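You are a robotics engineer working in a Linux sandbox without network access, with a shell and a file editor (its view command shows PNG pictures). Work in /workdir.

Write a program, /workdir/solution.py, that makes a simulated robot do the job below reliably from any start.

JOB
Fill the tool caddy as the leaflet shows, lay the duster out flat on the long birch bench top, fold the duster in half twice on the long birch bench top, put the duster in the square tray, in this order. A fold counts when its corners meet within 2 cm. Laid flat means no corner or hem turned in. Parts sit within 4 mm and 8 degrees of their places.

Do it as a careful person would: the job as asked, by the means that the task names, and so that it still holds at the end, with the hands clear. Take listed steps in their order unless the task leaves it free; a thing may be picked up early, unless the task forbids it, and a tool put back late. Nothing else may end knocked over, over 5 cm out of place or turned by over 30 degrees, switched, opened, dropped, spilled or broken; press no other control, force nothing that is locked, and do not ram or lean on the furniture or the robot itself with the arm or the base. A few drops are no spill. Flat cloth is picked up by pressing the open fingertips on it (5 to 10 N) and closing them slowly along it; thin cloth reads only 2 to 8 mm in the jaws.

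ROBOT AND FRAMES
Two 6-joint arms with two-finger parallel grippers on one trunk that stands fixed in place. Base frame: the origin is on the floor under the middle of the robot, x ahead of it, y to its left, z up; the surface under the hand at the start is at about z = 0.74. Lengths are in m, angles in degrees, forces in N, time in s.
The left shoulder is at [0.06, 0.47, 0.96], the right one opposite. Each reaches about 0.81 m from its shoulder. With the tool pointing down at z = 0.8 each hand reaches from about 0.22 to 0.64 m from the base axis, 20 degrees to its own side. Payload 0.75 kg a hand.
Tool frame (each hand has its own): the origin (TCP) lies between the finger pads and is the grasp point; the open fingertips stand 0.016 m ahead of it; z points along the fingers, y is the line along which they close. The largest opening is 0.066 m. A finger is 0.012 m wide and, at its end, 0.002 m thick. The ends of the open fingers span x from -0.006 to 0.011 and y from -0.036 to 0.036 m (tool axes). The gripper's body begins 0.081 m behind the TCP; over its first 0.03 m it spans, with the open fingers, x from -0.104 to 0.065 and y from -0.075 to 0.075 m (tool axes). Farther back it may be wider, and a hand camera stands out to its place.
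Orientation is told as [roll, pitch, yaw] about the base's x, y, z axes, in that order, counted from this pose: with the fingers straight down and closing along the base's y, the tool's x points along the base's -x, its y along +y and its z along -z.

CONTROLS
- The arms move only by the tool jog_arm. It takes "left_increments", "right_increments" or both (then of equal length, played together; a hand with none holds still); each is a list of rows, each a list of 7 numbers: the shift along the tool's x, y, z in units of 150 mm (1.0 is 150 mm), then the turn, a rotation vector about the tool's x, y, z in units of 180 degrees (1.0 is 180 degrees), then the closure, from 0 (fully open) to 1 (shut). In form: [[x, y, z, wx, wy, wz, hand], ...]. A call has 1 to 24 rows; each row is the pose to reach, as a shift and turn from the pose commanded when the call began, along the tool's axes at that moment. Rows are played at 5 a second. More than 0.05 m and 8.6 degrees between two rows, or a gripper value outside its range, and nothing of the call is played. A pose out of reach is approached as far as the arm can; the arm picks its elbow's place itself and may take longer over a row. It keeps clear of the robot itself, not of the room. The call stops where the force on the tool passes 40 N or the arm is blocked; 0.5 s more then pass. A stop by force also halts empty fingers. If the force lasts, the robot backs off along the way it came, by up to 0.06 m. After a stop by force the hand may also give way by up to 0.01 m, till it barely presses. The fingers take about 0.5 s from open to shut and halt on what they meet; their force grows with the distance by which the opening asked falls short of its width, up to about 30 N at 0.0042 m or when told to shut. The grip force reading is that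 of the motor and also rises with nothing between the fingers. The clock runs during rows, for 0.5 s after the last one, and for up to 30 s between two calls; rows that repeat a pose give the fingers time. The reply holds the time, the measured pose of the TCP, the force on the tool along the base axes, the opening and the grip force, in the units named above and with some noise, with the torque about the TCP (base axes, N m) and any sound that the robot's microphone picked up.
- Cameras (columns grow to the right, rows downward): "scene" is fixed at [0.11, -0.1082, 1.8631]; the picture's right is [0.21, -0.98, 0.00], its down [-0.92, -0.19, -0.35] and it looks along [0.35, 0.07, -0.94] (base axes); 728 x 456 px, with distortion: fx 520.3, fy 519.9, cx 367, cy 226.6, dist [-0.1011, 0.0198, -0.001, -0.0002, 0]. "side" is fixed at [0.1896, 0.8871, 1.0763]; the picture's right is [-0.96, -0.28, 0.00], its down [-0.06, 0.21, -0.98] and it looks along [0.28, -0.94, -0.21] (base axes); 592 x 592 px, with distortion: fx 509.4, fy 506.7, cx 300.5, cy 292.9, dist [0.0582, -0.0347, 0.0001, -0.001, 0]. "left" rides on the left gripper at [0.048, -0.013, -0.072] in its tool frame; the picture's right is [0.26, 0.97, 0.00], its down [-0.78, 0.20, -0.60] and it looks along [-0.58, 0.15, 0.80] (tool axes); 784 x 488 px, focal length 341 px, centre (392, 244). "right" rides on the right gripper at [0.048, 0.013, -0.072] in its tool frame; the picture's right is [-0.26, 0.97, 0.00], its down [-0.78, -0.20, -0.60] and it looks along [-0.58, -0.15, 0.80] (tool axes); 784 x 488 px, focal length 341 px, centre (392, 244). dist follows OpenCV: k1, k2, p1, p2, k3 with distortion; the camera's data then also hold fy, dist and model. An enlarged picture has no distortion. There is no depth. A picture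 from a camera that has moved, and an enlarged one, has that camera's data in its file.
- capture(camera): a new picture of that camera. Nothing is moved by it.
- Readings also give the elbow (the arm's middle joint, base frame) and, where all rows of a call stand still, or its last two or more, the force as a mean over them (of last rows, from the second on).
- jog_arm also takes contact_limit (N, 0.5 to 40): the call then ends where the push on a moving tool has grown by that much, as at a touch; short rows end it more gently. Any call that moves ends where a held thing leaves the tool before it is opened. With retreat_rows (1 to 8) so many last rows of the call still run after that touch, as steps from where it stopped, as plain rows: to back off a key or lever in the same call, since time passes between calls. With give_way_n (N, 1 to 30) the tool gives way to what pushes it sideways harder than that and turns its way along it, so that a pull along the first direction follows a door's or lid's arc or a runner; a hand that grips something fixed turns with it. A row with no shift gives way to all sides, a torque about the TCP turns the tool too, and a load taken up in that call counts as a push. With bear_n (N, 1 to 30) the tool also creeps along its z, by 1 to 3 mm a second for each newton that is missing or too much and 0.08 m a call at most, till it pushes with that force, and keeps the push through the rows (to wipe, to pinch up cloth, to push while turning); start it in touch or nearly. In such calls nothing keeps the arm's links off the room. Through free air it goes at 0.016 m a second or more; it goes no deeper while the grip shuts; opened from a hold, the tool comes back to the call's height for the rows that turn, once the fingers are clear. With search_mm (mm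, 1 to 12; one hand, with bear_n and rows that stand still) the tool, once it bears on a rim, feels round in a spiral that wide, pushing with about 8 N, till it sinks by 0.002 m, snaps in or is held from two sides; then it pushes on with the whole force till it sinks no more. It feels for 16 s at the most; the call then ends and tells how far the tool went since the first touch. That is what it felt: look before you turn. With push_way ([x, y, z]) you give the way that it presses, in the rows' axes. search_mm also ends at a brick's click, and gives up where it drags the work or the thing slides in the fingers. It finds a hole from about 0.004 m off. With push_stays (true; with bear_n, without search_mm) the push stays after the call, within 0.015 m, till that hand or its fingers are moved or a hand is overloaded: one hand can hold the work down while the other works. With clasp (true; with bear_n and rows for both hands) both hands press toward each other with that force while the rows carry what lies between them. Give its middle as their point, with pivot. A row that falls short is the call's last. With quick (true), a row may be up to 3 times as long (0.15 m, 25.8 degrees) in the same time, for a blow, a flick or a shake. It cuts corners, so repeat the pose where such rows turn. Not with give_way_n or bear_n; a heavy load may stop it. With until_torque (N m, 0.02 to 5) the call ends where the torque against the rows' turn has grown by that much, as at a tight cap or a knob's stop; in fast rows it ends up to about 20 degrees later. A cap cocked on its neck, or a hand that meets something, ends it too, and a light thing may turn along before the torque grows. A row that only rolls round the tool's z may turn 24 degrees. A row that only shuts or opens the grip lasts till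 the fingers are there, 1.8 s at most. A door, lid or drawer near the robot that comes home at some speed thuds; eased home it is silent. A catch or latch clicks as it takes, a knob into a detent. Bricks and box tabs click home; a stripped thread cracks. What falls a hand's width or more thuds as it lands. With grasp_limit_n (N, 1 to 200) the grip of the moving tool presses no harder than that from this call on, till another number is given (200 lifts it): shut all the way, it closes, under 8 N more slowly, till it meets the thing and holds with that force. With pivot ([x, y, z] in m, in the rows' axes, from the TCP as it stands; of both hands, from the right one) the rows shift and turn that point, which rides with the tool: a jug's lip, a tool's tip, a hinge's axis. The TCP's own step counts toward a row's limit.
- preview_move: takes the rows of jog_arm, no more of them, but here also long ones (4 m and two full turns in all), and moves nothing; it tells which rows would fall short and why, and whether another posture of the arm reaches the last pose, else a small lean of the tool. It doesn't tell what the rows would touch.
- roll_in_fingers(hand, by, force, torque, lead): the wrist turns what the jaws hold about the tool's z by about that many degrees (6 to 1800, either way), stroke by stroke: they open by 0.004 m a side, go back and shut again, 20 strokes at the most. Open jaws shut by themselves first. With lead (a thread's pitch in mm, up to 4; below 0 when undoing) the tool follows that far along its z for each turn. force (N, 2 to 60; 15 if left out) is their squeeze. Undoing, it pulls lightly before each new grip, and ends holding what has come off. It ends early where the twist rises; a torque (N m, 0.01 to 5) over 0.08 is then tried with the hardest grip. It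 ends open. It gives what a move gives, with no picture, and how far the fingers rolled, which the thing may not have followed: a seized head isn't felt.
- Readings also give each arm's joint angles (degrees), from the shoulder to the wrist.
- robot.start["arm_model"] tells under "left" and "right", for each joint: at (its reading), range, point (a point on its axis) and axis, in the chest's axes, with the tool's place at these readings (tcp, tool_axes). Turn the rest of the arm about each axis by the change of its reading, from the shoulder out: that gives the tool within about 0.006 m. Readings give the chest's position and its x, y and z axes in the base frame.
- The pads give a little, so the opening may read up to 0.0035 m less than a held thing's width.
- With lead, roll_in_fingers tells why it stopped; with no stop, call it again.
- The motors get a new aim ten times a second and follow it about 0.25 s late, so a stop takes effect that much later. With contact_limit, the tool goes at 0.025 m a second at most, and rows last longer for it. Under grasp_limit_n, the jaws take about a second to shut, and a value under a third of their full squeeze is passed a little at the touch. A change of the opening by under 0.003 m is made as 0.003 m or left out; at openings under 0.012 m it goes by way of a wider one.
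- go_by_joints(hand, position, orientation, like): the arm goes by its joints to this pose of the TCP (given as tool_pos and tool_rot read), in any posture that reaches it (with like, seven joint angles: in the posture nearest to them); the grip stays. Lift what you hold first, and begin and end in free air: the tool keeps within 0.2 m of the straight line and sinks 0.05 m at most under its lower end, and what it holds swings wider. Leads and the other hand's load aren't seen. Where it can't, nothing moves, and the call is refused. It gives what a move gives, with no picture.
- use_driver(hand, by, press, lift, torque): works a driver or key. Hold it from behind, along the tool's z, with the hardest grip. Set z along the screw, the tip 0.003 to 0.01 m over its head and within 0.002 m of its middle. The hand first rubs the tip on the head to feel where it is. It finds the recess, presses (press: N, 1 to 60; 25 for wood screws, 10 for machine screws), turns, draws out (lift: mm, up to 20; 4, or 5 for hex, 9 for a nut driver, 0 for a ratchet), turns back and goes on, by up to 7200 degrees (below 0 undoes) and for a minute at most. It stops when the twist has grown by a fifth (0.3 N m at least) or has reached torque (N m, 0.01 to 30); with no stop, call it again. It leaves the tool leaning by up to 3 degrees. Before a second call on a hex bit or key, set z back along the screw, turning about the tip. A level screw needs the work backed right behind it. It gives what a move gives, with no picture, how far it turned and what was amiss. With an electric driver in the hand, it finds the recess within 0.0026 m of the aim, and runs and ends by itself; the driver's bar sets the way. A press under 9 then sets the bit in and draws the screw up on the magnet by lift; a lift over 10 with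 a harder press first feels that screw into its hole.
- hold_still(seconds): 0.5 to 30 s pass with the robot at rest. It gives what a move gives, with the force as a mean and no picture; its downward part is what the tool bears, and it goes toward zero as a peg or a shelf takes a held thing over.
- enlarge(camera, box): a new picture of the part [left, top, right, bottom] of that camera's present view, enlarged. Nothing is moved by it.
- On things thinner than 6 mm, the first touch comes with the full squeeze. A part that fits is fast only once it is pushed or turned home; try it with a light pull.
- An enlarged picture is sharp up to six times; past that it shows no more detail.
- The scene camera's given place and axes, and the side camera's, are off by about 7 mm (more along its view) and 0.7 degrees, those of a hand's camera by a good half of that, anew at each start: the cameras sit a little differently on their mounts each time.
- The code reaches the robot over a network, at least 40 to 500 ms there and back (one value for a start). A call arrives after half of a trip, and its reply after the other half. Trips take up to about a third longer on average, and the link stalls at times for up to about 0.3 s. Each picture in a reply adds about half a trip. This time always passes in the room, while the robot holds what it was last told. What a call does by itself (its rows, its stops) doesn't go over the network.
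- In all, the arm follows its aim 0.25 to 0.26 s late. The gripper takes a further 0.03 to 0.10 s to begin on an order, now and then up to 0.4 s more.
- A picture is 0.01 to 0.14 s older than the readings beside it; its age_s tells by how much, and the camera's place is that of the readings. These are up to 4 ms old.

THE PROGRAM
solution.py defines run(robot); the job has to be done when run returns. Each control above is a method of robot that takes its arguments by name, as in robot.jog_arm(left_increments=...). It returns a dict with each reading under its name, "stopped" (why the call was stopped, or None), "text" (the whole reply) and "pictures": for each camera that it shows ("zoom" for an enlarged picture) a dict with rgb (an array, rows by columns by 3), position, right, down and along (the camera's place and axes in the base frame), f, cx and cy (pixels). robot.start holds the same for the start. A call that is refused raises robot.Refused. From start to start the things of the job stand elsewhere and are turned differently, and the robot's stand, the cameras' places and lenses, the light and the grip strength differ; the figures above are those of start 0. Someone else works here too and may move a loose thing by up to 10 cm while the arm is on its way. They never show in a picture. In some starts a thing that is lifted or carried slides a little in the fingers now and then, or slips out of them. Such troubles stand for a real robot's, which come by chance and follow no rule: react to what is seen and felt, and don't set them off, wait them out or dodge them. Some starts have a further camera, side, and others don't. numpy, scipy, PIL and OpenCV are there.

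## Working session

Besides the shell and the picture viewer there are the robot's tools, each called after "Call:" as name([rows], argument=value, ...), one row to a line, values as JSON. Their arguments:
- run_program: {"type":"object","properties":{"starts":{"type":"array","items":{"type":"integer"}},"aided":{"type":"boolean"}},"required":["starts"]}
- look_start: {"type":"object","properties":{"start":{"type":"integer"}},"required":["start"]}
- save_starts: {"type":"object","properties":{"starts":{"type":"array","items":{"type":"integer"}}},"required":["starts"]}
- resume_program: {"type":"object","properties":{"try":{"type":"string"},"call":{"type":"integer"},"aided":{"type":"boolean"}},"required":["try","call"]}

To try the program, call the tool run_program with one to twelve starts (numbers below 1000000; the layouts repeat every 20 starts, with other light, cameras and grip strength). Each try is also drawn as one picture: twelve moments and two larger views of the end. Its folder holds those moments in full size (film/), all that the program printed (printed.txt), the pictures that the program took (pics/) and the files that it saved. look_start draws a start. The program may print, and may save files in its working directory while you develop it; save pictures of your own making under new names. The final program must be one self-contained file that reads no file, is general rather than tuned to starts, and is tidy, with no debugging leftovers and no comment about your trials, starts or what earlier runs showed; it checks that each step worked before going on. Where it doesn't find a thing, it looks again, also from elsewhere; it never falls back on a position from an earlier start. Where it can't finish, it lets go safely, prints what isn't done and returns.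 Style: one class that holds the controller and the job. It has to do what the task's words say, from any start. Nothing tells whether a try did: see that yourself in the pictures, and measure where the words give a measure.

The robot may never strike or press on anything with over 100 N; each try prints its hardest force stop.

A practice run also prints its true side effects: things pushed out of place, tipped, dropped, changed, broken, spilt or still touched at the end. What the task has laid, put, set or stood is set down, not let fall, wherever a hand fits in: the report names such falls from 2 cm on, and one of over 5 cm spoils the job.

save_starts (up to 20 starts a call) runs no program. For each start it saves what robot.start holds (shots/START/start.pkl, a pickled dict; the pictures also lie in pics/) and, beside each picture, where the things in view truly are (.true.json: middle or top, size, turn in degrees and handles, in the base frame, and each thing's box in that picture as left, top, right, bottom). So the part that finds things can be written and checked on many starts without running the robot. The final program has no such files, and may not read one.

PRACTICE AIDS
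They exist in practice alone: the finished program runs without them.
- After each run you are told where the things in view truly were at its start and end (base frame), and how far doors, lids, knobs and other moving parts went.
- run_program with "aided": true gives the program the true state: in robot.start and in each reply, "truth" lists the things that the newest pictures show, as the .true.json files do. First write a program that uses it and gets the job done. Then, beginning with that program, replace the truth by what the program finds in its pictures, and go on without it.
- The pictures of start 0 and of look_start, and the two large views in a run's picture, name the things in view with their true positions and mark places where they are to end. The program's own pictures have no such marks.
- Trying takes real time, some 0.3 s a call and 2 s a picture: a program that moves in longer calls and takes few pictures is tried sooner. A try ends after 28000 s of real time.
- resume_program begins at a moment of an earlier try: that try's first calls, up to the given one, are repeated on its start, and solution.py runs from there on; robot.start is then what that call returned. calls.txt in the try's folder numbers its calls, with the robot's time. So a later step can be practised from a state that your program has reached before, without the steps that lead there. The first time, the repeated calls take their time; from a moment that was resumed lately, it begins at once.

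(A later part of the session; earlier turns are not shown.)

```bash
cd /workdir && cat parts/50_cloth_moves.py parts/60_flatten.py parts/70_fold.py
```

```text
    # ---- Seeing and handling cloth ----

    def choose_ground(self):
        """Fix the near left corner of the square between board and tray on which the duster is laid."""
        board, tray = (carry(pose, CORNERS * size / 2) for pose, size in ((self.board, BOARD), (self.tray, TRAY)))
        spare = board[:, 1].min() - tray[:, 1].max() - DUSTER
        self.origin = np.array([max(board[:, 0].min() - 0.01, STAND[0] + 0.07),
                                board[:, 1].min() - np.clip(spare / 2, 0.01, 0.025), BENCH])

    def spot(self, ahead, across, height=0.0):
        """A point over the duster's square, counted from its near left corner."""
        return self.origin + (ahead, -across, height)

    def see_cloth(self, middle=None, reach=0.3):
        """The duster's outline as seen from above, with its tips and its corners from the near left on."""
        self.park(*set(HANDS) - set(self.pleats))
        cell = 0.001
        middle = self.spot(0.19, 0.19) if middle is None else middle
        low, high = middle[:2] - reach, middle[:2] + reach
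        view = self.look_down(low, high)
        grid = ground(low, high, BENCH + 0.003, cell)
        colours = np.nan_to_num(sample(view.shades, project(view, grid)))
        blue = colours[..., 1]
        yellow = np.median(blue[(blue < -0.1) & (blue > -0.5)]) - blue
        labels, _ = ndimage.label(ndimage.binary_opening(yellow > 0.17, iterations=2))
        mask = ndimage.binary_fill_holes(labels == np.bincount(labels[(labels > 0) & (yellow > 0.45)]).argmax())
        contour = max(cv2.findContours(np.uint8(mask), cv2.RETR_EXTERNAL, cv2.CHAIN_APPROX_NONE)[0],
                      key=len)[:, 0, ::-1]
        core = ndimage.binary_erosion(mask, iterations=4)
        cloth = Record(view=view, outline=grid[tuple(contour.T)], inside=grid[core], light=colours[core, 2],
                       middle=grid[mask].mean(0), share=mask.sum() * (cell / DUSTER) ** 2)
        cover = cv2.filter2D(np.float32(mask), -1, annulus(0, 0.025, cell))[tuple(contour.T)]
        cover = ndimage.gaussian_filter1d(cover, 2, mode="wrap")
        peaks = (cover == ndimage.minimum_filter1d(cover, 41, mode="wrap")) & (cover < 0.45)
        cloth.tips = [self.describe_tip(cloth, index) for index in np.flatnonzero(peaks)]
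        yaw = (cv2.minAreaRect(np.float32(contour))[2] + 45) % 90 - 45
        cloth.corners = cloth.outline[(cloth.outline @ turn(yaw * DEGREE * UP) @ CORNERS.T).argmax(0)]
        cloth.sides = length(np.roll(cloth.corners, -1, 0) - cloth.corners)
        return cloth

    def describe_tip(self, cloth, index):
        """A point of the outline, the way into the cloth, and how much it looks like a bare corner."""
        point = cloth.outline[index]
        before, after = (unit(np.subtract(*cloth.outline.take(index + way * np.array([22, 4]), 0, mode="wrap")))
                         for way in (-1, 1))
        angle = np.degrees(np.arccos(np.clip(before @ after, -1, 1)))
        near = np.argsort(length(cloth.inside - point))[:400]
        inward = unit(unit(cloth.inside[near].mean(0) - point) + before + after)
        return Record(point=point, index=index, angle=angle, inward=inward,
                      trust=np.exp(-((angle - 91) / 14) ** 2) * min(1.0, 0.04 / cloth.light[near].std()))

    def fingertip(self, hand):
        return carry(self.pose(hand), FINGERTIP * UP)

    def outward(self, hand, point):
        return heading(point - self.links[hand].shoulder)

    def plan_pinch(self, hand, point, along, other=None, width=0.036, either_way=0):
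        """A pinch of a pleat with about the heading `along`, clear of all else; None if there is no room."""
        outward = self.outward(hand, point)
        options = [(abs(lean) + 0.03 * swerve ** 2 + 12 * (1 - np.cos(along + (swerve + flip) * DEGREE - outward))
                    + (0 if either_way else flip / 4), along + (swerve + flip) * DEGREE, lean * DEGREE)
                   for swerve, flip, lean in product(range(-75, 76, 15), (0, 180), range(-35, 36, 7))]
        points, point = self.gripper(width), at_height(point, BENCH)
        for _, yaw, lean in sorted(options):
            axes = pointing(yaw, lean)
            pose = frame(point - FINGERTIP * axes[:, 2], axes)
            if self.slack(hand, pose, shifted(pose, 0.05 * UP)) > 0.03:
                outside = carry(pose, points)
                if self.clearance(outside) > 0.002 and (
                        other is None or length(outside[:, None] - other.outside).min() > 0.04):
                    return Record(hand=hand, point=point, pose=pose, outside=outside, width=width, trust=0.0,
                                  along=along, yaw=outward + wrapped(yaw - outward), tilt=np.zeros(3))
        return None

    def plan_tip(self, hand, tip, along=None, other=None):
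        """A pinch just inside a tip; its pleat runs in from the tip unless a heading is given."""
        depth = min(0.0125 / np.sin(tip.angle * DEGREE / 2 + 0.01), 0.024) + 0.005 * min(self.misses, 2)
        plan = self.plan_pinch(hand, tip.point + depth * tip.inward, heading(tip.inward) if along is None else along,
                               other, either_way=along is None)
        if plan:
            plan.trust = tip.trust
        return plan

    def pressing(self, hand, pose, force):
        """The joint angles to command so that the fingertips press straight down at a pose."""
        joints = self.inverse(hand, pose)
        sinks = np.array([carry(pose, FINGERTIP * UP)[2] - carry(self.forward(hand, joints + 0.001 * step),
                                                                 FINGERTIP * UP)[2] for step in np.eye(6)])
        return joints + JOINT_GIVE * force * sinks / 0.001

    def pinch(self, *plans, force=4):
        """Press the open fingertips on the cloth and close them along it; tells whether all took it."""
        self.pleats = {plan.hand: plan for plan in plans}
        for plan in plans:
            self.closure[plan.hand] = 1 - plan.width / FULL_OPENING
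        self.move({plan.hand: self.route(plan.hand, shifted(plan.pose, 0.05 * UP), 0.87) for plan in plans})
        self.move({plan.hand: shifted(plan.pose, 0.012 * UP) for plan in plans}, stride=0.015)
        lows, courses, closings = {}, {}, {}
        for hand, plan in self.pleats.items():
            self.trim(hand, FINGERTIP * UP, plan.point, 0.0015, 2)
            lows[hand] = shifted(self.pose(hand), UP * (BENCH - self.fingertip(hand)[2]))
            touch, press = self.inverse(hand, lows[hand]), self.pressing(hand, lows[hand], force)
            courses[hand] = [*np.linspace(self.joints(hand), touch, 3)[1:], *np.linspace(touch, press, 4),
                             *[press] * 12]
            closings[hand] = np.r_[[self.closure[hand]] * 8, np.linspace(self.closure[hand], 1, 9), 1]
        if self.play(courses, closings, grasp_limit_n=200):
            self.play({hand: course[-3:] for hand, course in courses.items()})
        self.move({hand: shifted(low, 0.006 * UP) for hand, low in lows.items()}, stride=0.005)
        for plan in plans:
            self.pinched(plan)
        taken = all(map(self.has_cloth, self.pleats))
        self.misses = 0 if taken else self.misses + 1
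        return taken

    def has_cloth(self, hand):
        return 0.0008 < self.opening(hand) < 0.016

    def holding_pose(self, hand, point):
        """The tool pose with the fingertips at a point and the pleat about as wanted."""
        outward, pleat = self.outward(hand, point), self.pleats[hand]
        axes = turn(pleat.tilt) @ pointing(np.clip(pleat.yaw, outward - 2.3, outward + 2.3))
        return self.eased(hand, frame(point - FINGERTIP * axes[:, 2], axes), FINGERTIP, 0.06)

    def lead_cloth(self, paths, stride=0.025):
        """Take fingertips through points; tells whether the hands still have the cloth."""
        paths = {hand: list(path) for hand, path in paths.items()}
        for _ in range(3):
            if not all(map(self.has_cloth, paths)):
                return False
            if not self.move({hand: [self.holding_pose(hand, point) for point in path]
                              for hand, path in paths.items()}, stride):
                break
            hand, path = next(iter(paths.items()))
            here = self.fingertip(hand)
            legs = [length(here - a) + length(here - b) - length(a - b) for a, b in zip(path, path[1:])]
            done = 1 + int(np.argmin(legs)) if legs and min(legs) < 0.01 else 0
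            paths = {hand: path[done:] for hand, path in paths.items()}
        return all(map(self.has_cloth, paths))

    def let_go(self, stroke=(0.0, 0.0, 0.0), width=0.024):
        """Open the hands that are at the cloth and lift them; what still hangs is laid down first."""
        holding = [hand for hand in self.pleats if self.has_cloth(hand)]
        if len(holding) == 1 and self.fingertip(holding[0])[2] > BENCH + 0.045:
            self.park(*set(self.pleats) - set(holding))
            height = self.fingertip(holding[0])[2] - BENCH
            self.lead_cloth({holding[0]: [self.spot(0.2, 0.14, max(height, 0.15)), self.spot(0.04, 0.06, 0.012)]})
            self.pleats = {holding[0]: self.pleats[holding[0]]}
        self.released = [Record(point=at_height(self.fingertip(hand), BENCH), trust=self.pleats[hand].trust)
                         for hand in holding]
        self.set_opening(self.pleats, width, 3)
        self.move({hand: [self.eased(hand, shifted(self.pose(hand), stroke + height * UP)) for height in (0.012, 0.07)]
                   for hand in self.pleats})
        self.pleats = {}

    def drag_out(self, plan):
        """Let the duster hang from one tip and lay it out behind that tip."""
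        if self.pinch(plan) and self.lead_cloth({"right": [self.fingertip("right") + 0.15 * UP]}):
            plan.yaw = wrapped(plan.yaw - plan.along - 50 * DEGREE) + 15 * DEGREE
            self.lead_cloth({"right": [self.spot(*point) for point in (
                (0.25, 0.28, 0.44), (0.43, 0.35, 0.44), (0.43, 0.33, 0.39),
                (0.31, 0.235, 0.3), (0.075, 0.075, 0.06), (0.025, 0.04, 0.012))]}, 0.031)
        self.let_go()

    def lead_pair(self, path, span):
        """Take the two hands, `span` apart, through points that are told by (ahead, height)."""
        return self.lead_cloth({hand: [self.spot(ahead, (DUSTER + SIDE[hand] * span) / 2, height)
                                       for ahead, height in path] for hand in HANDS})

    def stretch(self, span):
        """Widen the hands until the cloth between them is taut; tells how far apart they are."""
        while self.lead_pair([(0.12, 0.34)], span):
            apart = length(self.fingertip("left") - self.fingertip("right"))
            self.say('stretch', round(span, 3), round(apart, 3))
            if span - apart > 0.007 or span > 0.26:
                return min(span, apart)
            span = min(span + 0.014, 0.268)
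        return span

    def spread(self, left, right):
        """Hold the duster taut by two tips and lay it down by drawing it toward the robot."""
        if self.pinch(left, right):
            apart = self.fingertip("right") - self.fingertip("left")
            span = min(length(apart) - 0.01, 0.265)
            middle = (self.fingertip("right") + self.fingertip("left")) / 2
            swing = wrapped(-np.pi / 2 - heading(apart))
            steps = 1 + int(abs(swing) / 0.5)
            for step in range(steps + 1):
                centre = middle + step / steps * (self.spot(0.12, DUSTER / 2) - middle)
                centre[2] = BENCH + 0.14 + 0.2 * step / steps
                half = span / 2 * turn(swing * step / steps * UP) @ unit(at_height(apart, 0))
                for plan in (left, right):
                    plan.yaw += swing / steps * (step > 0)
                self.lead_cloth({hand: [centre + SIDE[hand] * half] for hand in HANDS}, 0.031)
            span = self.stretch(min(span + 0.012, 0.268))
            self.side('hang2')
            far = min(0.36, self.board[0, 3] + 0.22 - self.origin[0])
            self.lead_pair([(far, 0.305), (far - 0.06, 0.265), (0.22, 0.21), (0.05, 0.05), (0.025, 0.012)], span)
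        self.let_go()

    # ---- Laying the duster flat ----

    def crookedness(self, cloth, left, right):
        """How far the nearer part of the outline strays from the line between two tips."""
        across = np.cross(UP, unit(right.point - left.point))
        offsets = np.roll((cloth.outline - left.point) @ across, -left.index)
        arcs = np.split(offsets, [(right.index - left.index) % len(offsets)])
        return min(np.abs(arc).max() for arc in arcs)

    def recall_tips(self, cloth):
        """A tip that was just held is as likely a corner as before; the one that trailed last is one."""
        for tip in cloth.tips:
            away = min((length(tip.point - grip.point) for grip in self.released), default=1.0)
            tip.fresh = away > 0.05
        for grip in self.released:
            near = [tip for tip in cloth.tips if length(tip.point - grip.point) < 0.05]
            if near:
                tip = min(near, key=lambda tip: tip.angle)
                tip.trust = max(grip.trust * (1.0 if tip.angle < 105 else 0.5), tip.trust * (cloth.share > 0.8))
        if self.released and cloth.tips:
            first, last = self.released[0].point, self.released[-1].point
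            along = unit(last - first)
            tail = max(cloth.tips, key=lambda tip: length(tip.point - first - along * (along @ (tip.point - first))))
            tail.trust = max(tail.trust, 0.75 * np.exp(-(max(0.0, tail.angle - 100) / 20) ** 2))

    def edge_grips(self, cloth):
        """Pairs of tips with a straight piece of hem between them, each with its merit."""
        for left, right in permutations(cloth.tips, 2):
            span = length(left.point - right.point)
            if 0.17 < span < 0.32 and (left.fresh or right.fresh or cloth.share > 0.8):
                crooked = self.crookedness(cloth, left, right)
                merit = (1.8 * left.trust + 1.2 * right.trust + 8 * min(0.0, span - 0.27)
                         - min(max(0.0, crooked - 0.012) / 0.03, 1.0))
                yield Record(merit=merit, left=left, right=right)

    def kite_grips(self, cloth):
        """The head of a duster that was drawn out by a corner, and a point on its broader flank."""
        for head in cloth.tips:
            rays = cloth.outline - head.point
            tail = rays[length(rays).argmax()]
            if length(tail) > 0.335 and head.angle < 100 and cloth.share < 0.6:
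                flanks = np.flatnonzero(np.abs(length(rays) - 0.27) < 0.005)
                widths = rays[flanks] @ np.cross(UP, unit(tail))
                flank = self.describe_tip(cloth, flanks[np.abs(widths).argmax()])
                head.trust, flank.trust = max(head.trust, min(0.9, (length(tail) - 0.33) / 0.07)), 0.0
                yield Record(merit=0.3 + 1.3 * head.trust + 12 * min(widths.max(), -widths.min(), 0.035),
                             left=head, right=flank)

    def flatten_once(self, cloth, daring):
        """Choose the most promising way to open the duster further, and do it."""
        self.recall_tips(cloth)
        ways = [*self.kite_grips(cloth), *self.edge_grips(cloth)] if cloth.share > 0.3 else []
        ways += [Record(merit=tip.trust + 2 * length(tip.point - cloth.middle) - tip.angle / 200
                        + 0.4 * tip.fresh, left=None, right=tip) for tip in cloth.tips]
        for way in sorted(ways, key=lambda way: daring * self.chance.normal() - way.merit):
            along = way.left and heading(way.right.point - way.left.point)
            left = way.left and self.plan_tip("left", way.left, along)
            right = (left or not way.left) and self.plan_tip("right", way.right, along, left)
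            if left and right:
                self.say('SPREAD', round(way.merit, 1), round(left.trust, 1), round(right.trust, 1))
                return self.spread(left, right)
            if right:
                self.say('DRAG', round(way.merit, 1), round(right.trust, 1))
                return self.drag_out(right)

    def is_flat(self, cloth):
        diagonals = length(cloth.corners[:2] - cloth.corners[2:])
        return cloth.share > 0.93 and cloth.sides.min() > 0.9 * DUSTER and diagonals.min() > 1.3 * DUSTER

    # ---- Folding the duster and putting it away ----

    def fold_away(self, cloth):
        """Take the near corners, draw the far half within reach, and lay them on the far corners."""
        near_left, near_right = cloth.corners[:2]
        along = unit(near_right - near_left)
        onward = np.cross(UP, along)
        left = self.plan_pinch("left", near_left + 0.014 * along + 0.010 * onward, heading(along), width=0.032)
        right = left and self.plan_pinch("right", near_right - 0.014 * along + 0.010 * onward, heading(along), left, 0.032)
        if not right:
            return
        if self.pinch(left, right):
            span = length(left.point - right.point)
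            for plan in (left, right):
                plan.yaw += wrapped(-np.pi / 2 - heading(along))
            if self.lead_pair([(0.02, 0.04), (-0.01, 0.1), (-0.01, 0.135)], span):
                far_right, far_left = self.see_cloth().corners[2:]
                along = unit(far_right - far_left)
                onward = np.cross(UP, along)
                self.lead_cloth({hand: [(far_left + far_right) / 2 + SIDE[hand] * span / 2 * along
                                        - short * onward + height * UP
                                        for short, height in ((0.165, 0.1), (0.115, 0.1), (0.06, 0.062),
                                                              (0.032, 0.02), (0.026, 0.008))]
                                 for hand in HANDS}, 0.015)
                self.rep('left'); self.rep('right'); self.side('fold1')
        self.let_go(0.012 * onward)

    def fold_across(self, cloth):
        """Take the middle of the strip's left end and lay it on the right end."""
        start, end = cloth.corners[[0, 3]].mean(0), cloth.corners[1:3].mean(0)
        onward = unit(end - start)
        plan = self.plan_pinch("right", start + 0.010 * onward, heading(onward) + np.pi / 2, width=0.032, either_way=1)
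        if not plan:
            return
        if self.pinch(plan):
            for short, height, tilt in ((0.27, 0.05, 0), (0.21, 0.095, 0), (0.15, 0.11, 10), (0.09, 0.085, 20),
                                        (0.045, 0.05, 30), (0.026, 0.014, 30)):
                plan.tilt = tilt * DEGREE * np.cross(UP, onward)
                self.lead_cloth({"right": [end - short * onward + height * UP]}, 0.015)
                self.side('fold2')
            self.rep('right')
        self.let_go(0.012 * onward)

    def put_away(self, cloth):
        """Take the folded duster by its open end and draw it into the tray."""
        start, end = cloth.corners[[0, 3]].mean(0), cloth.corners[1:3].mean(0)
        onward = unit(end - start)
        plan = self.plan_pinch("right", end - 0.016 * onward, heading(onward) + np.pi / 2, width=0.04, either_way=1)
        if not plan:
            return
        if self.pinch(plan):
            way = turn(((heading(self.tray[:, 0]) + np.pi / 4) % (np.pi / 2) - np.pi / 4) * UP) @ [0, -1, 0]
            self.lead_cloth({"right": [plan.point - 0.04 * onward + 0.07 * UP, plan.point - 0.05 * onward + 0.17 * UP]}, 0.02)
            self.side('carry')
            plan.yaw += wrapped(heading(way) - heading(onward))
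            self.lead_cloth({"right": [at_height(self.tray[:3, 3] + ahead * way, BENCH + height) for ahead, height in (
                (-0.1, 0.17), (-0.07, 0.125), (0.0, 0.08), (0.045, 0.02))]}, 0.02)
            self.side('tray')
        self.let_go()
```

```bash
cd /workdir && cat parts/20_camera.py parts/30_parts.py
```

```text
    # ---- Cameras and calibration ----

    def view(self, camera, picture):
        """A picture together with the calibrated pose of its camera."""
        left, _, right = np.linalg.svd(np.c_[picture["right"], picture["down"], picture["along"]])
        view = Record(camera=camera, rgb=picture["rgb"], shades=shades(picture["rgb"]) - self.casts[camera],
                      blurred={},
                      given=frame(picture["position"], left @ right), bend=picture.get("dist"),
                      focal=np.array([picture["f"], picture.get("fy", picture["f"])]),
                      centre=np.array([picture["cx"], picture["cy"]]),
                      joints=self.read_joints(camera) if camera in HANDS else None)
        if camera in HANDS:
            view.on_tool = np.linalg.inv(self.forward(camera, view.joints)) @ view.given
        view.pose = self.camera_pose(view)
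        return view

    def camera_pose(self, view):
        mount = nudge(self.mounts[view.camera])
        if view.camera in HANDS:
            tool = self.forward(view.camera, view.joints + self.offsets[view.camera])
            return tool @ view.on_tool @ mount
        given = (self.scene or view).given
        return given @ mount @ np.linalg.inv(given) @ view.given

    def look(self, hand):
        return self.view(hand, self.call("capture", camera=hand)["pictures"][hand])

    def look_down(self, low, high):
        """An enlarged scene picture of the bench between two corners."""
        corners = [(x, y, z) for x in (low[0], high[0]) for y in (low[1], high[1])
                   for z in (BENCH, BENCH + 0.09)]
        size = self.scene.rgb.shape[1::-1]
        pixels = np.clip(project(self.scene, corners, self.camera_pose(self.scene)), 0, size)
        box = np.r_[pixels.min(0), pixels.max(0)].astype(int).tolist()
        return self.view("scene", self.call("enlarge", camera="scene", box=box)["pictures"]["zoom"])

    def search_caddy(self, view, low, high, yaws, leeway):
        """Seek the pattern of rings and dark holes on the level of the caddy's top.

        Tells how well it matches, the caddy's pose, and where each ring was seen.
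        """
        cell = 0.0015
        grid = ground(low, high, CADDY_TOP, cell)
        plan = sample(view.shades, project(view, grid))
        plan = np.where(np.isnan(plan), np.float32([*WOOD, 5.0]), plan)
        dark = cv2.filter2D(plan[..., 2], -1, annulus(0.020, 0.024, cell) - annulus(0, 0.009, cell))
        marks = {name: 0.15 * np.clip(dark, 0, 0.8) for name in HOLES}
        for name, (radius, tint) in RINGS.items():
            tinted = plan[..., :2] @ np.float32(np.array(tint) / np.dot(tint, tint))
            ridge = annulus(radius - 0.0015, radius + 0.0015, cell)
            sides = (annulus(radius + 0.004, radius + 0.007, cell), annulus(0, radius - 0.004, cell))
            marks[name] = marks[name] + np.minimum(*[cv2.filter2D(tinted, -1, ridge - side)
                                                     for side in sides]).clip(0, 0.3)
        width = 2 * round(leeway / cell) + 1
        spread = {name: cv2.dilate(mark, np.ones((width, width))) + 0.1 * mark
                  for name, mark in marks.items()}
        best = (-1.0, None)
        for yaw in yaws:
            steps = {name: np.round(turn([0, 0, yaw])[:2, :2] @ hole / cell).astype(int)
                     for name, hole in HOLES.items()}
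            total = sum(np.roll(spread[name], -step, (0, 1)) for name, step in steps.items())
            if total.max() > best[0]:
                middle = np.unravel_index(total.argmax(), total.shape)
                best = (total.max(), frame(grid[middle], turn([0, 0, yaw])))
        seen = {}
        for name in RINGS:
            near = length(grid - self.hole(name, best[1])) < 1.5 * leeway + 0.002
            if near.any() and marks[name][near].max() > 0.15:
                seen[name] = grid[near][marks[name][near].argmax()]
        return best[0], best[1], seen

    def hole(self, name, caddy=None):
        return carry(self.caddy if caddy is None else caddy, (*HOLES[name], 0))

    def fit_rings(self, view, rough=None, doubt=(0.03, 0.1)):
        """Where the caddy's rings say that the camera is; None if too little of them shows."""
        spokes = np.tile(circle(36), (len(RINGS), 1)) @ self.caddy[:3, :3].T
        points = np.concatenate([self.hole(name) + radius * spokes[:36]
                                 for name, (radius, _) in RINGS.items()])
        tints = np.repeat([tint for _, tint in RINGS.values()], 36, 0)
        rows = np.arange(len(points))
        change = np.zeros(6)
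        if rough:
            middles = np.array([self.hole(name) for name in rough])
            pixels = project(view, list(rough.values()))
            change = least_squares(lambda six: np.r_[
                (project(view, middles, view.pose @ nudge(six)) - pixels).ravel(),
                six[:3] / 0.008, six[3:] / 0.05], change, loss="soft_l1", f_scale=2).x
        for span in (0.005, 0.004, 0.003, 0.003):
            pose = view.pose @ nudge(change)
            radii = np.r_[np.linspace(-span, span, 25), span + 0.0005, span + 0.001]
            pixels = project(view, points[:, None] + radii[:, None] * spokes[:, None], pose)
            colours = sample(view.shades, pixels)[..., :2]
            wood = colours[:, 24:].mean(1)
            colours = np.nan_to_num(colours[:, :25] - wood[:, None])
            share = (colours * tints[:, None]).sum(-1) / (tints ** 2).sum(-1)[:, None]
            peak = share.max(1)
            ridge = np.clip(share - 0.5 * peak[:, None], 0, None)
            stray = length(colours[rows, share.argmax(1)] - peak[:, None] * tints)
            good = ((peak > 0.25) & (stray < 0.35 * peak + 0.05) & (ridge[:, 0] + ridge[:, -1] == 0)
                    & (length(wood - WOOD) < 0.33) & (length(np.ptp(pixels, axis=1)) > 3))
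            if good.sum() < (24 if doubt[0] > 0.01 else 9):
                return None
            found = (ridge[good, :, None] * pixels[good, :25]).sum(1) / ridge[good].sum(1)[:, None]
            along = (project(view, points + 0.001 * np.cross(UP, spokes), pose)
                     - project(view, points, pose))[good]
            across = unit(along[:, ::-1] * [-1, 1])
            fit = least_squares(lambda six: np.r_[
                ((project(view, points[good], view.pose @ nudge(six)) - found) * across).sum(1),
                0.3 * six / np.repeat(doubt, 3)], change, loss="soft_l1", f_scale=0.3)
            change = fit.x
        if np.median(np.abs(fit.fun)) > 0.6:
            return None
        return Record(view=view, rings=good.reshape(len(RINGS), -1).sum(1),
                      pose=np.linalg.inv(self.caddy) @ view.pose @ nudge(change),
                      spread=0.09 * np.linalg.inv(fit.jac.T @ fit.jac))

    def adjust(self):
        """Fit joint offsets, camera mounts and the caddy's place to all sightings of its rings."""
        play = np.diag(np.repeat([0.0007, 0.002], 3) ** 2)
        weights = [np.linalg.cholesky(np.linalg.inv(
            seen.spread + play * (1 if seen.view.camera in HANDS else 0.01))).T
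            for seen in self.sightings]
        doubt = np.r_[np.tile(DEGREE * np.array([1.2, 1.2, 1.2, 3, 3, 3]), 2),
                      np.tile(np.repeat([0.003, 0.005], 3), 2),
                      [0.006, 0.006, 0.01, 0.01, 0.01, 0.01], [1, 1, 1]]

        def misses(values):
            self.offsets = dict(zip(HANDS, values[:12].reshape(2, 6)))
            self.mounts = dict(zip(HANDS + ("scene",), values[12:30].reshape(3, 6)))
            self.caddy = frame(at_height(values[30:], CADDY_TOP), turn(values[32] * UP))
            return np.concatenate([values / doubt] + [
                weight @ difference(self.caddy @ seen.pose, self.camera_pose(seen.view))
                for seen, weight in zip(self.sightings, weights)])

        values = np.concatenate([*self.offsets.values(), *self.mounts.values(),
                                 self.caddy[:2, 3], [heading(self.caddy[:, 0])]])
        fit = least_squares(misses, values, loss="soft_l1", f_scale=2, x_scale=np.minimum(doubt, 0.02),
                            ftol=1e-4)
        return misses(fit.x)[len(doubt):].reshape(-1, 6)

    def find_caddy(self):
        """Find the caddy in the scene camera's picture, and tell what was seen of its rings."""
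        low, high = (0.2, -0.6), (0.72, 0.6)
        for _ in range(3):
            view = self.look_down(low, high)
            _, caddy, _ = self.search_caddy(view, low, high, np.arange(0, 360, 4) * DEGREE, 0.002)
            near = caddy[:2, 3] - 0.12, caddy[:2, 3] + 0.12
            view = self.look_down(*near)
            _, self.caddy, rough = self.search_caddy(
                view, *near, heading(caddy[:, 0]) + np.arange(-6, 7) * DEGREE, 0.002)
            seen = self.fit_rings(view, rough)
            if seen and (seen.rings > 8).sum() >= 3:
                return seen
        raise RuntimeError("the caddy was not found")

    def balance(self, view):
        """Take the colour cast out of a camera's pictures, going by the grey board."""
        points = carry(self.board, ground(-0.45 * BOARD, 0.45 * BOARD, 0, 0.005))
        colours = sample(view.shades, project(view, points)).reshape(-1, 3)
        grey = colours[(length(colours[:, :2] - GREY) < 0.2) & (colours[:, 2] > 4.5), :2]
        if len(grey) > 100:
            self.casts[view.camera][:2] += np.median(grey, 0) - GREY

    def find_rectangle(self, view, low, high, size, height, yaws):
        """The pose of a grey or bluish rectangle on the wooden bench; None if there is none."""
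        cell = 0.0025
        grid = ground(low, high, height, cell)
        colours = sample(view.shades, project(view, grid))
        bluish = colours[..., 1] - colours[..., 0]
        bluish = np.nan_to_num(np.clip((bluish - np.nanpercentile(bluish, 35) - 0.25) / 0.1, -1, 1))
        offsets = np.moveaxis(np.mgrid[-85:86, -85:86], 0, -1) * cell
        best = (0.9, None)
        for yaw in yaws:
            out = (np.abs(offsets @ turn(yaw * UP)[:2, :2]) - size[:2] / 2).max(-1)
            inner, outer = (out < 0) & (out > -0.012), (out > 0) & (out < 0.012)
            scores = cv2.filter2D(bluish, -1, np.float32(inner / inner.sum() - outer / outer.sum()),
                                  borderType=cv2.BORDER_CONSTANT)
            if scores.max() > best[0]:
                best = (scores.max(), frame(grid.reshape(-1, 3)[scores.argmax()], turn(yaw * UP)))
        return best[1]

    def find_board(self):
        low, high = self.caddy[:2, 3] - 0.33, self.caddy[:2, 3] + (0.2, 0.33)
        for _ in range(3):
            view = self.look_down(low, high)
            self.board = self.find_rectangle(view, low, high, BOARD - 0.01, BOARD_TOP,
                                             heading(self.caddy[:, 0]) + np.arange(-12, 13) * DEGREE)
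            if self.board is not None:
                return self.balance(view)
        raise RuntimeError("the caddy's board was not found")

    def find_tray(self):
        low, high = (0.15, -0.85), (0.75, self.board[1, 3] - 0.15)
        for _ in range(3):
            self.tray = self.find_rectangle(self.look_down(low, high), low, high, TRAY, BENCH + 0.02,
                                            np.arange(-45, 45, 1.5) * DEGREE)
            if self.tray is not None:
                return
        raise RuntimeError("the tray was not found")

    def viewpoint(self, hand, target, axes, distance):
        """The tool pose with these axes from which its camera sees a target above the fingers."""
        sight = unit(np.array([-0.27, -0.12 * SIDE[hand], 0.95]))
        return frame(target - axes @ (distance * sight + HAND_CAMERA), axes)

    def calibration_poses(self, hand, count):
        """Poses that see the caddy steeply from within reach and differ as much as they can."""
        middle = self.caddy[:3, 3]
        poses = [self.viewpoint(hand, middle, pointing(*DEGREE * np.array(angles)), distance)
                 for *angles, distance in product(SIDE[hand] * np.arange(-40, 121, 20),
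                                                  range(-9, 45, 6), (-18, 0, 18), (0.21, 0.25, 0.3))]
        poses = [pose for pose in poses if pose[2, 3] > 0.895 and self.slack(hand, pose) > 0.03
                 and carry(pose, (-0.12, 0, -0.11))[0] < middle[0] + 0.16]
        slants = np.arccos([unit(carry(pose, HAND_CAMERA) - middle)[2] for pose in poses])
        poses = [pose for pose, slant in zip(poses, slants)
                 if slant < max(40 * DEGREE, slants.min() + 14 * DEGREE)]
        joints = np.array([self.inverse(hand, pose) for pose in poses]) * [2, 2, 1, 2, 2, 0.7]
        chosen = [length(joints - joints.mean(0)).argmin()]
        while len(chosen) < min(count, len(poses)):
            chosen.append(length(joints[:, None] - joints[chosen]).min(1).argmax())
        chosen[1:7] = sorted(chosen[1:7], key=lambda index: joints[index, 5])
        return [poses[index] for index in chosen]

    def calibrate(self, hand):
        """Learn the arm's joint offsets and its camera's mount by looking at the caddy."""
        count = 0
        for pose in self.calibration_poses(hand, 16):
            self.move({hand: self.route(hand, pose, 0.9)})
            view = self.look(hand)
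            seen = self.fit_rings(view) if count > 2 else None
            if not seen:
                middle = self.caddy[:2, 3]
                yaws = heading(self.caddy[:, 0]) + np.arange(-12, 13, 2) * DEGREE
                *_, rough = self.search_caddy(view, middle - 0.16, middle + 0.16, yaws, 0.005)
                seen = self.fit_rings(view, rough) if len(rough) >= 3 else None
            if seen and (seen.rings > 8).sum() >= 3:
                self.sightings.append(seen)
                self.adjust()
                count += 1
                if count == 1:
                    self.balance(view)
            if count == 7:
                break
        if count < 3:
            raise RuntimeError(f"the {hand} hand's camera did not see the caddy")

    # ---- Seeing the parts ----

    def match(self, view, name, poses, blur):
        """For each pose, how well the part's silhouette and colour changes lie on edges of a picture."""
        if blur not in view.blurred:
            view.blurred[blur] = cv2.GaussianBlur(view.shades, (0, 0), 0.7 * blur)
        shape = self.shapes[name]
        eyes = np.einsum("ki,kij->kj", view.pose[:3, 3] - poses[:, :3, 3], poses[:, :3, :3])
        front = eyes @ shape.normals.T > (shape.middles * shape.normals).sum(1)
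        which, border = np.nonzero(front[:, shape.own] & np.where(front[:, shape.beyond], shape.differ,
                                                                 shape.convex))
        points = shape.ends[border] @ poses[which, :3, :3].transpose(0, 2, 1) + poses[which, None, :3, 3]
        sunk = points[:, 0, 2] < self.floor(poses[:, :3, 3])[which] - 0.004
        ends = project(view, points)
        along = ends[:, 1] - ends[:, 0]
        inward = unit(along[:, ::-1] * [1, -1])
        inner, outer, deep, beyond = (
            sample(image, ends.mean(1) + way * inward) for image, way in (
                (view.blurred[blur], blur), (view.blurred[blur], -blur),
                (view.shades, blur + 2), (view.shades, -blur - 2)))
        contrast = np.nan_to_num(length((inner - outer) * [1, 1, 0.6]))
        materials = shape.materials[border]
        fits = (0.15 + 0.85 * likeness(deep, materials)) * (1 - 0.6 * likeness(beyond, materials))
        aslant = np.minimum(length(unit(eyes)[:, :2]) / 0.45, 1) ** 2
        weights = length(along) * np.where(shape.differ[border], aslant[which] + 0.01, 1) * ~sunk
        return (np.bincount(which, weights * fits * contrast / (contrast + 0.15), len(poses))
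                / (np.bincount(which, weights, len(poses)) + 1e-6))

    def refine(self, view, name, pose, pivot, doubt, rounds):
        """Improve a part's pose by a random search within six doubts, told in the frame `pivot`."""
        scale = view.focal[0] / length(view.pose[:3, 3] - pose[:3, 3])
        inside = np.linalg.inv(pivot) @ pose
        best, spread = np.zeros(6), np.eye(6)
        for left in range(rounds - 1, -1, -1):
            blur = int(np.clip(scale * max(doubt[:3]) * (left / rounds) ** 2, 1, 10))
            trials = self.chance.multivariate_normal(best, spread, 64)
            poses = pivot @ np.array([nudge(trial * doubt) for trial in trials]) @ inside
            scores = self.match(view, name, poses, blur) - 0.002 * length(trials) ** 2
            steps = trials[np.argsort(-scores)[:10]] - best
            best, spread = best + steps.mean(0), 0.3 * spread + 0.07 * steps.T @ steps
        pose = pivot @ nudge(best * doubt) @ inside
        return Record(pose=pose, score=self.match(view, name, pose[None], 2)[0])

    def refine_resting(self, view, name, pose, shift, rounds=9):
        """Improve the pose of a part that can only slide and turn on what it rests on."""
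        angle = 0.09 if name == "dropper" or pose[2, 2] < 0.7 else 0.0
        return self.refine(view, name, pose, frame(carry(pose, 0.03 * UP)),
                           np.array([shift, shift, 0.0003, 0, 0, angle]), rounds)

    def locate(self, view, name, low, high, lying):
        """The best place for a standing or a lying part between two corners of a picture."""
        shape, dropper = self.shapes[name], name == "dropper"
        mark, material = (0.04, "teal") if name == "punch" else (0.06, name.split()[0])
        spots = ground(low, high, 0, 0.003).reshape(-1, 3)
        spots[:, 2] = self.floor(spots) + (shape.radius if lying else mark)
        fits = likeness(sample(view.shades, project(view, spots)), MATERIALS["white" if dropper else material])
        spots = spots[np.argsort(-fits)[:np.clip((fits > 0.4).sum(), 5, 2500)]]
        poses = np.array([frame(spot - mark * axes[:, 2], axes) for axes in [
            turn(yaw * DEGREE * UP) @ turn([0, -np.pi / 2 * lying, 0])
            for yaw in (range(0, 360, 15) if lying else range(0, 90, 15) if dropper else [0])]
            for spot in spots])
        blur = int(np.clip(0.0025 * view.focal[0] / length(view.pose[:3, 3] - spots[0]), 2, 10))
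        scores = np.concatenate([self.match(view, name, poses[first:first + 1000], blur)
                                 for first in range(0, len(poses), 1000)])
        found = []
        for _ in range(3):
            pose = poses[scores.argmax()]
            found.append(self.refine_resting(view, name, pose, 0.002))
            scores[length(poses[:, :3, 3] - pose[:3, 3]) < 0.015] = 0
        return max(found, key=lambda seen: seen.score)

    def seat(self, name):
        return frame(self.hole(name) - HOLE_DEPTH * UP, self.caddy[:3, :3])

    def seated(self, name):
        return name in self.parts and length(self.parts[name][:3, 3] - self.seat(name)[:3, 3]) < 0.006

    def find_part(self, view, name, low, high):
        """The part's pose: where it was last seen if it is still there, else wherever it shows best."""
        found = []
        if name in self.parts:
            pose = self.seat(name) if self.seated(name) else self.parts[name]
            found.append(self.refine_resting(view, name, pose, 0.002))
            found[0].score += 0.12
        if not found or found[0].score < 0.5:
            found += [self.locate(view, name, low, high, lying) for lying in (False, True)]
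        best = max(found, key=lambda seen: seen.score)
        return best.pose if best.score > 0.27 else None

    def survey(self):
        """Find the parts and the duster in the scene camera's picture, looking farther for lost ones."""
        self.park(*HANDS)
        lost = list(PARTS)
        for reach in ((0.19, 0.25), (0.25, 0.45), (0.3, 0.8)):
            low, high = self.board[:2, 3] - reach, self.board[:2, 3] + reach
            view = self.look_down(low, high)
            for name in list(lost):
                pose = self.find_part(view, name, low, high)
                if pose is not None:
                    self.parts[name] = pose
                    lost.remove(name)
            if not lost:
                break
        self.parts = {name: pose for name, pose in self.parts.items() if name not in lost}
```

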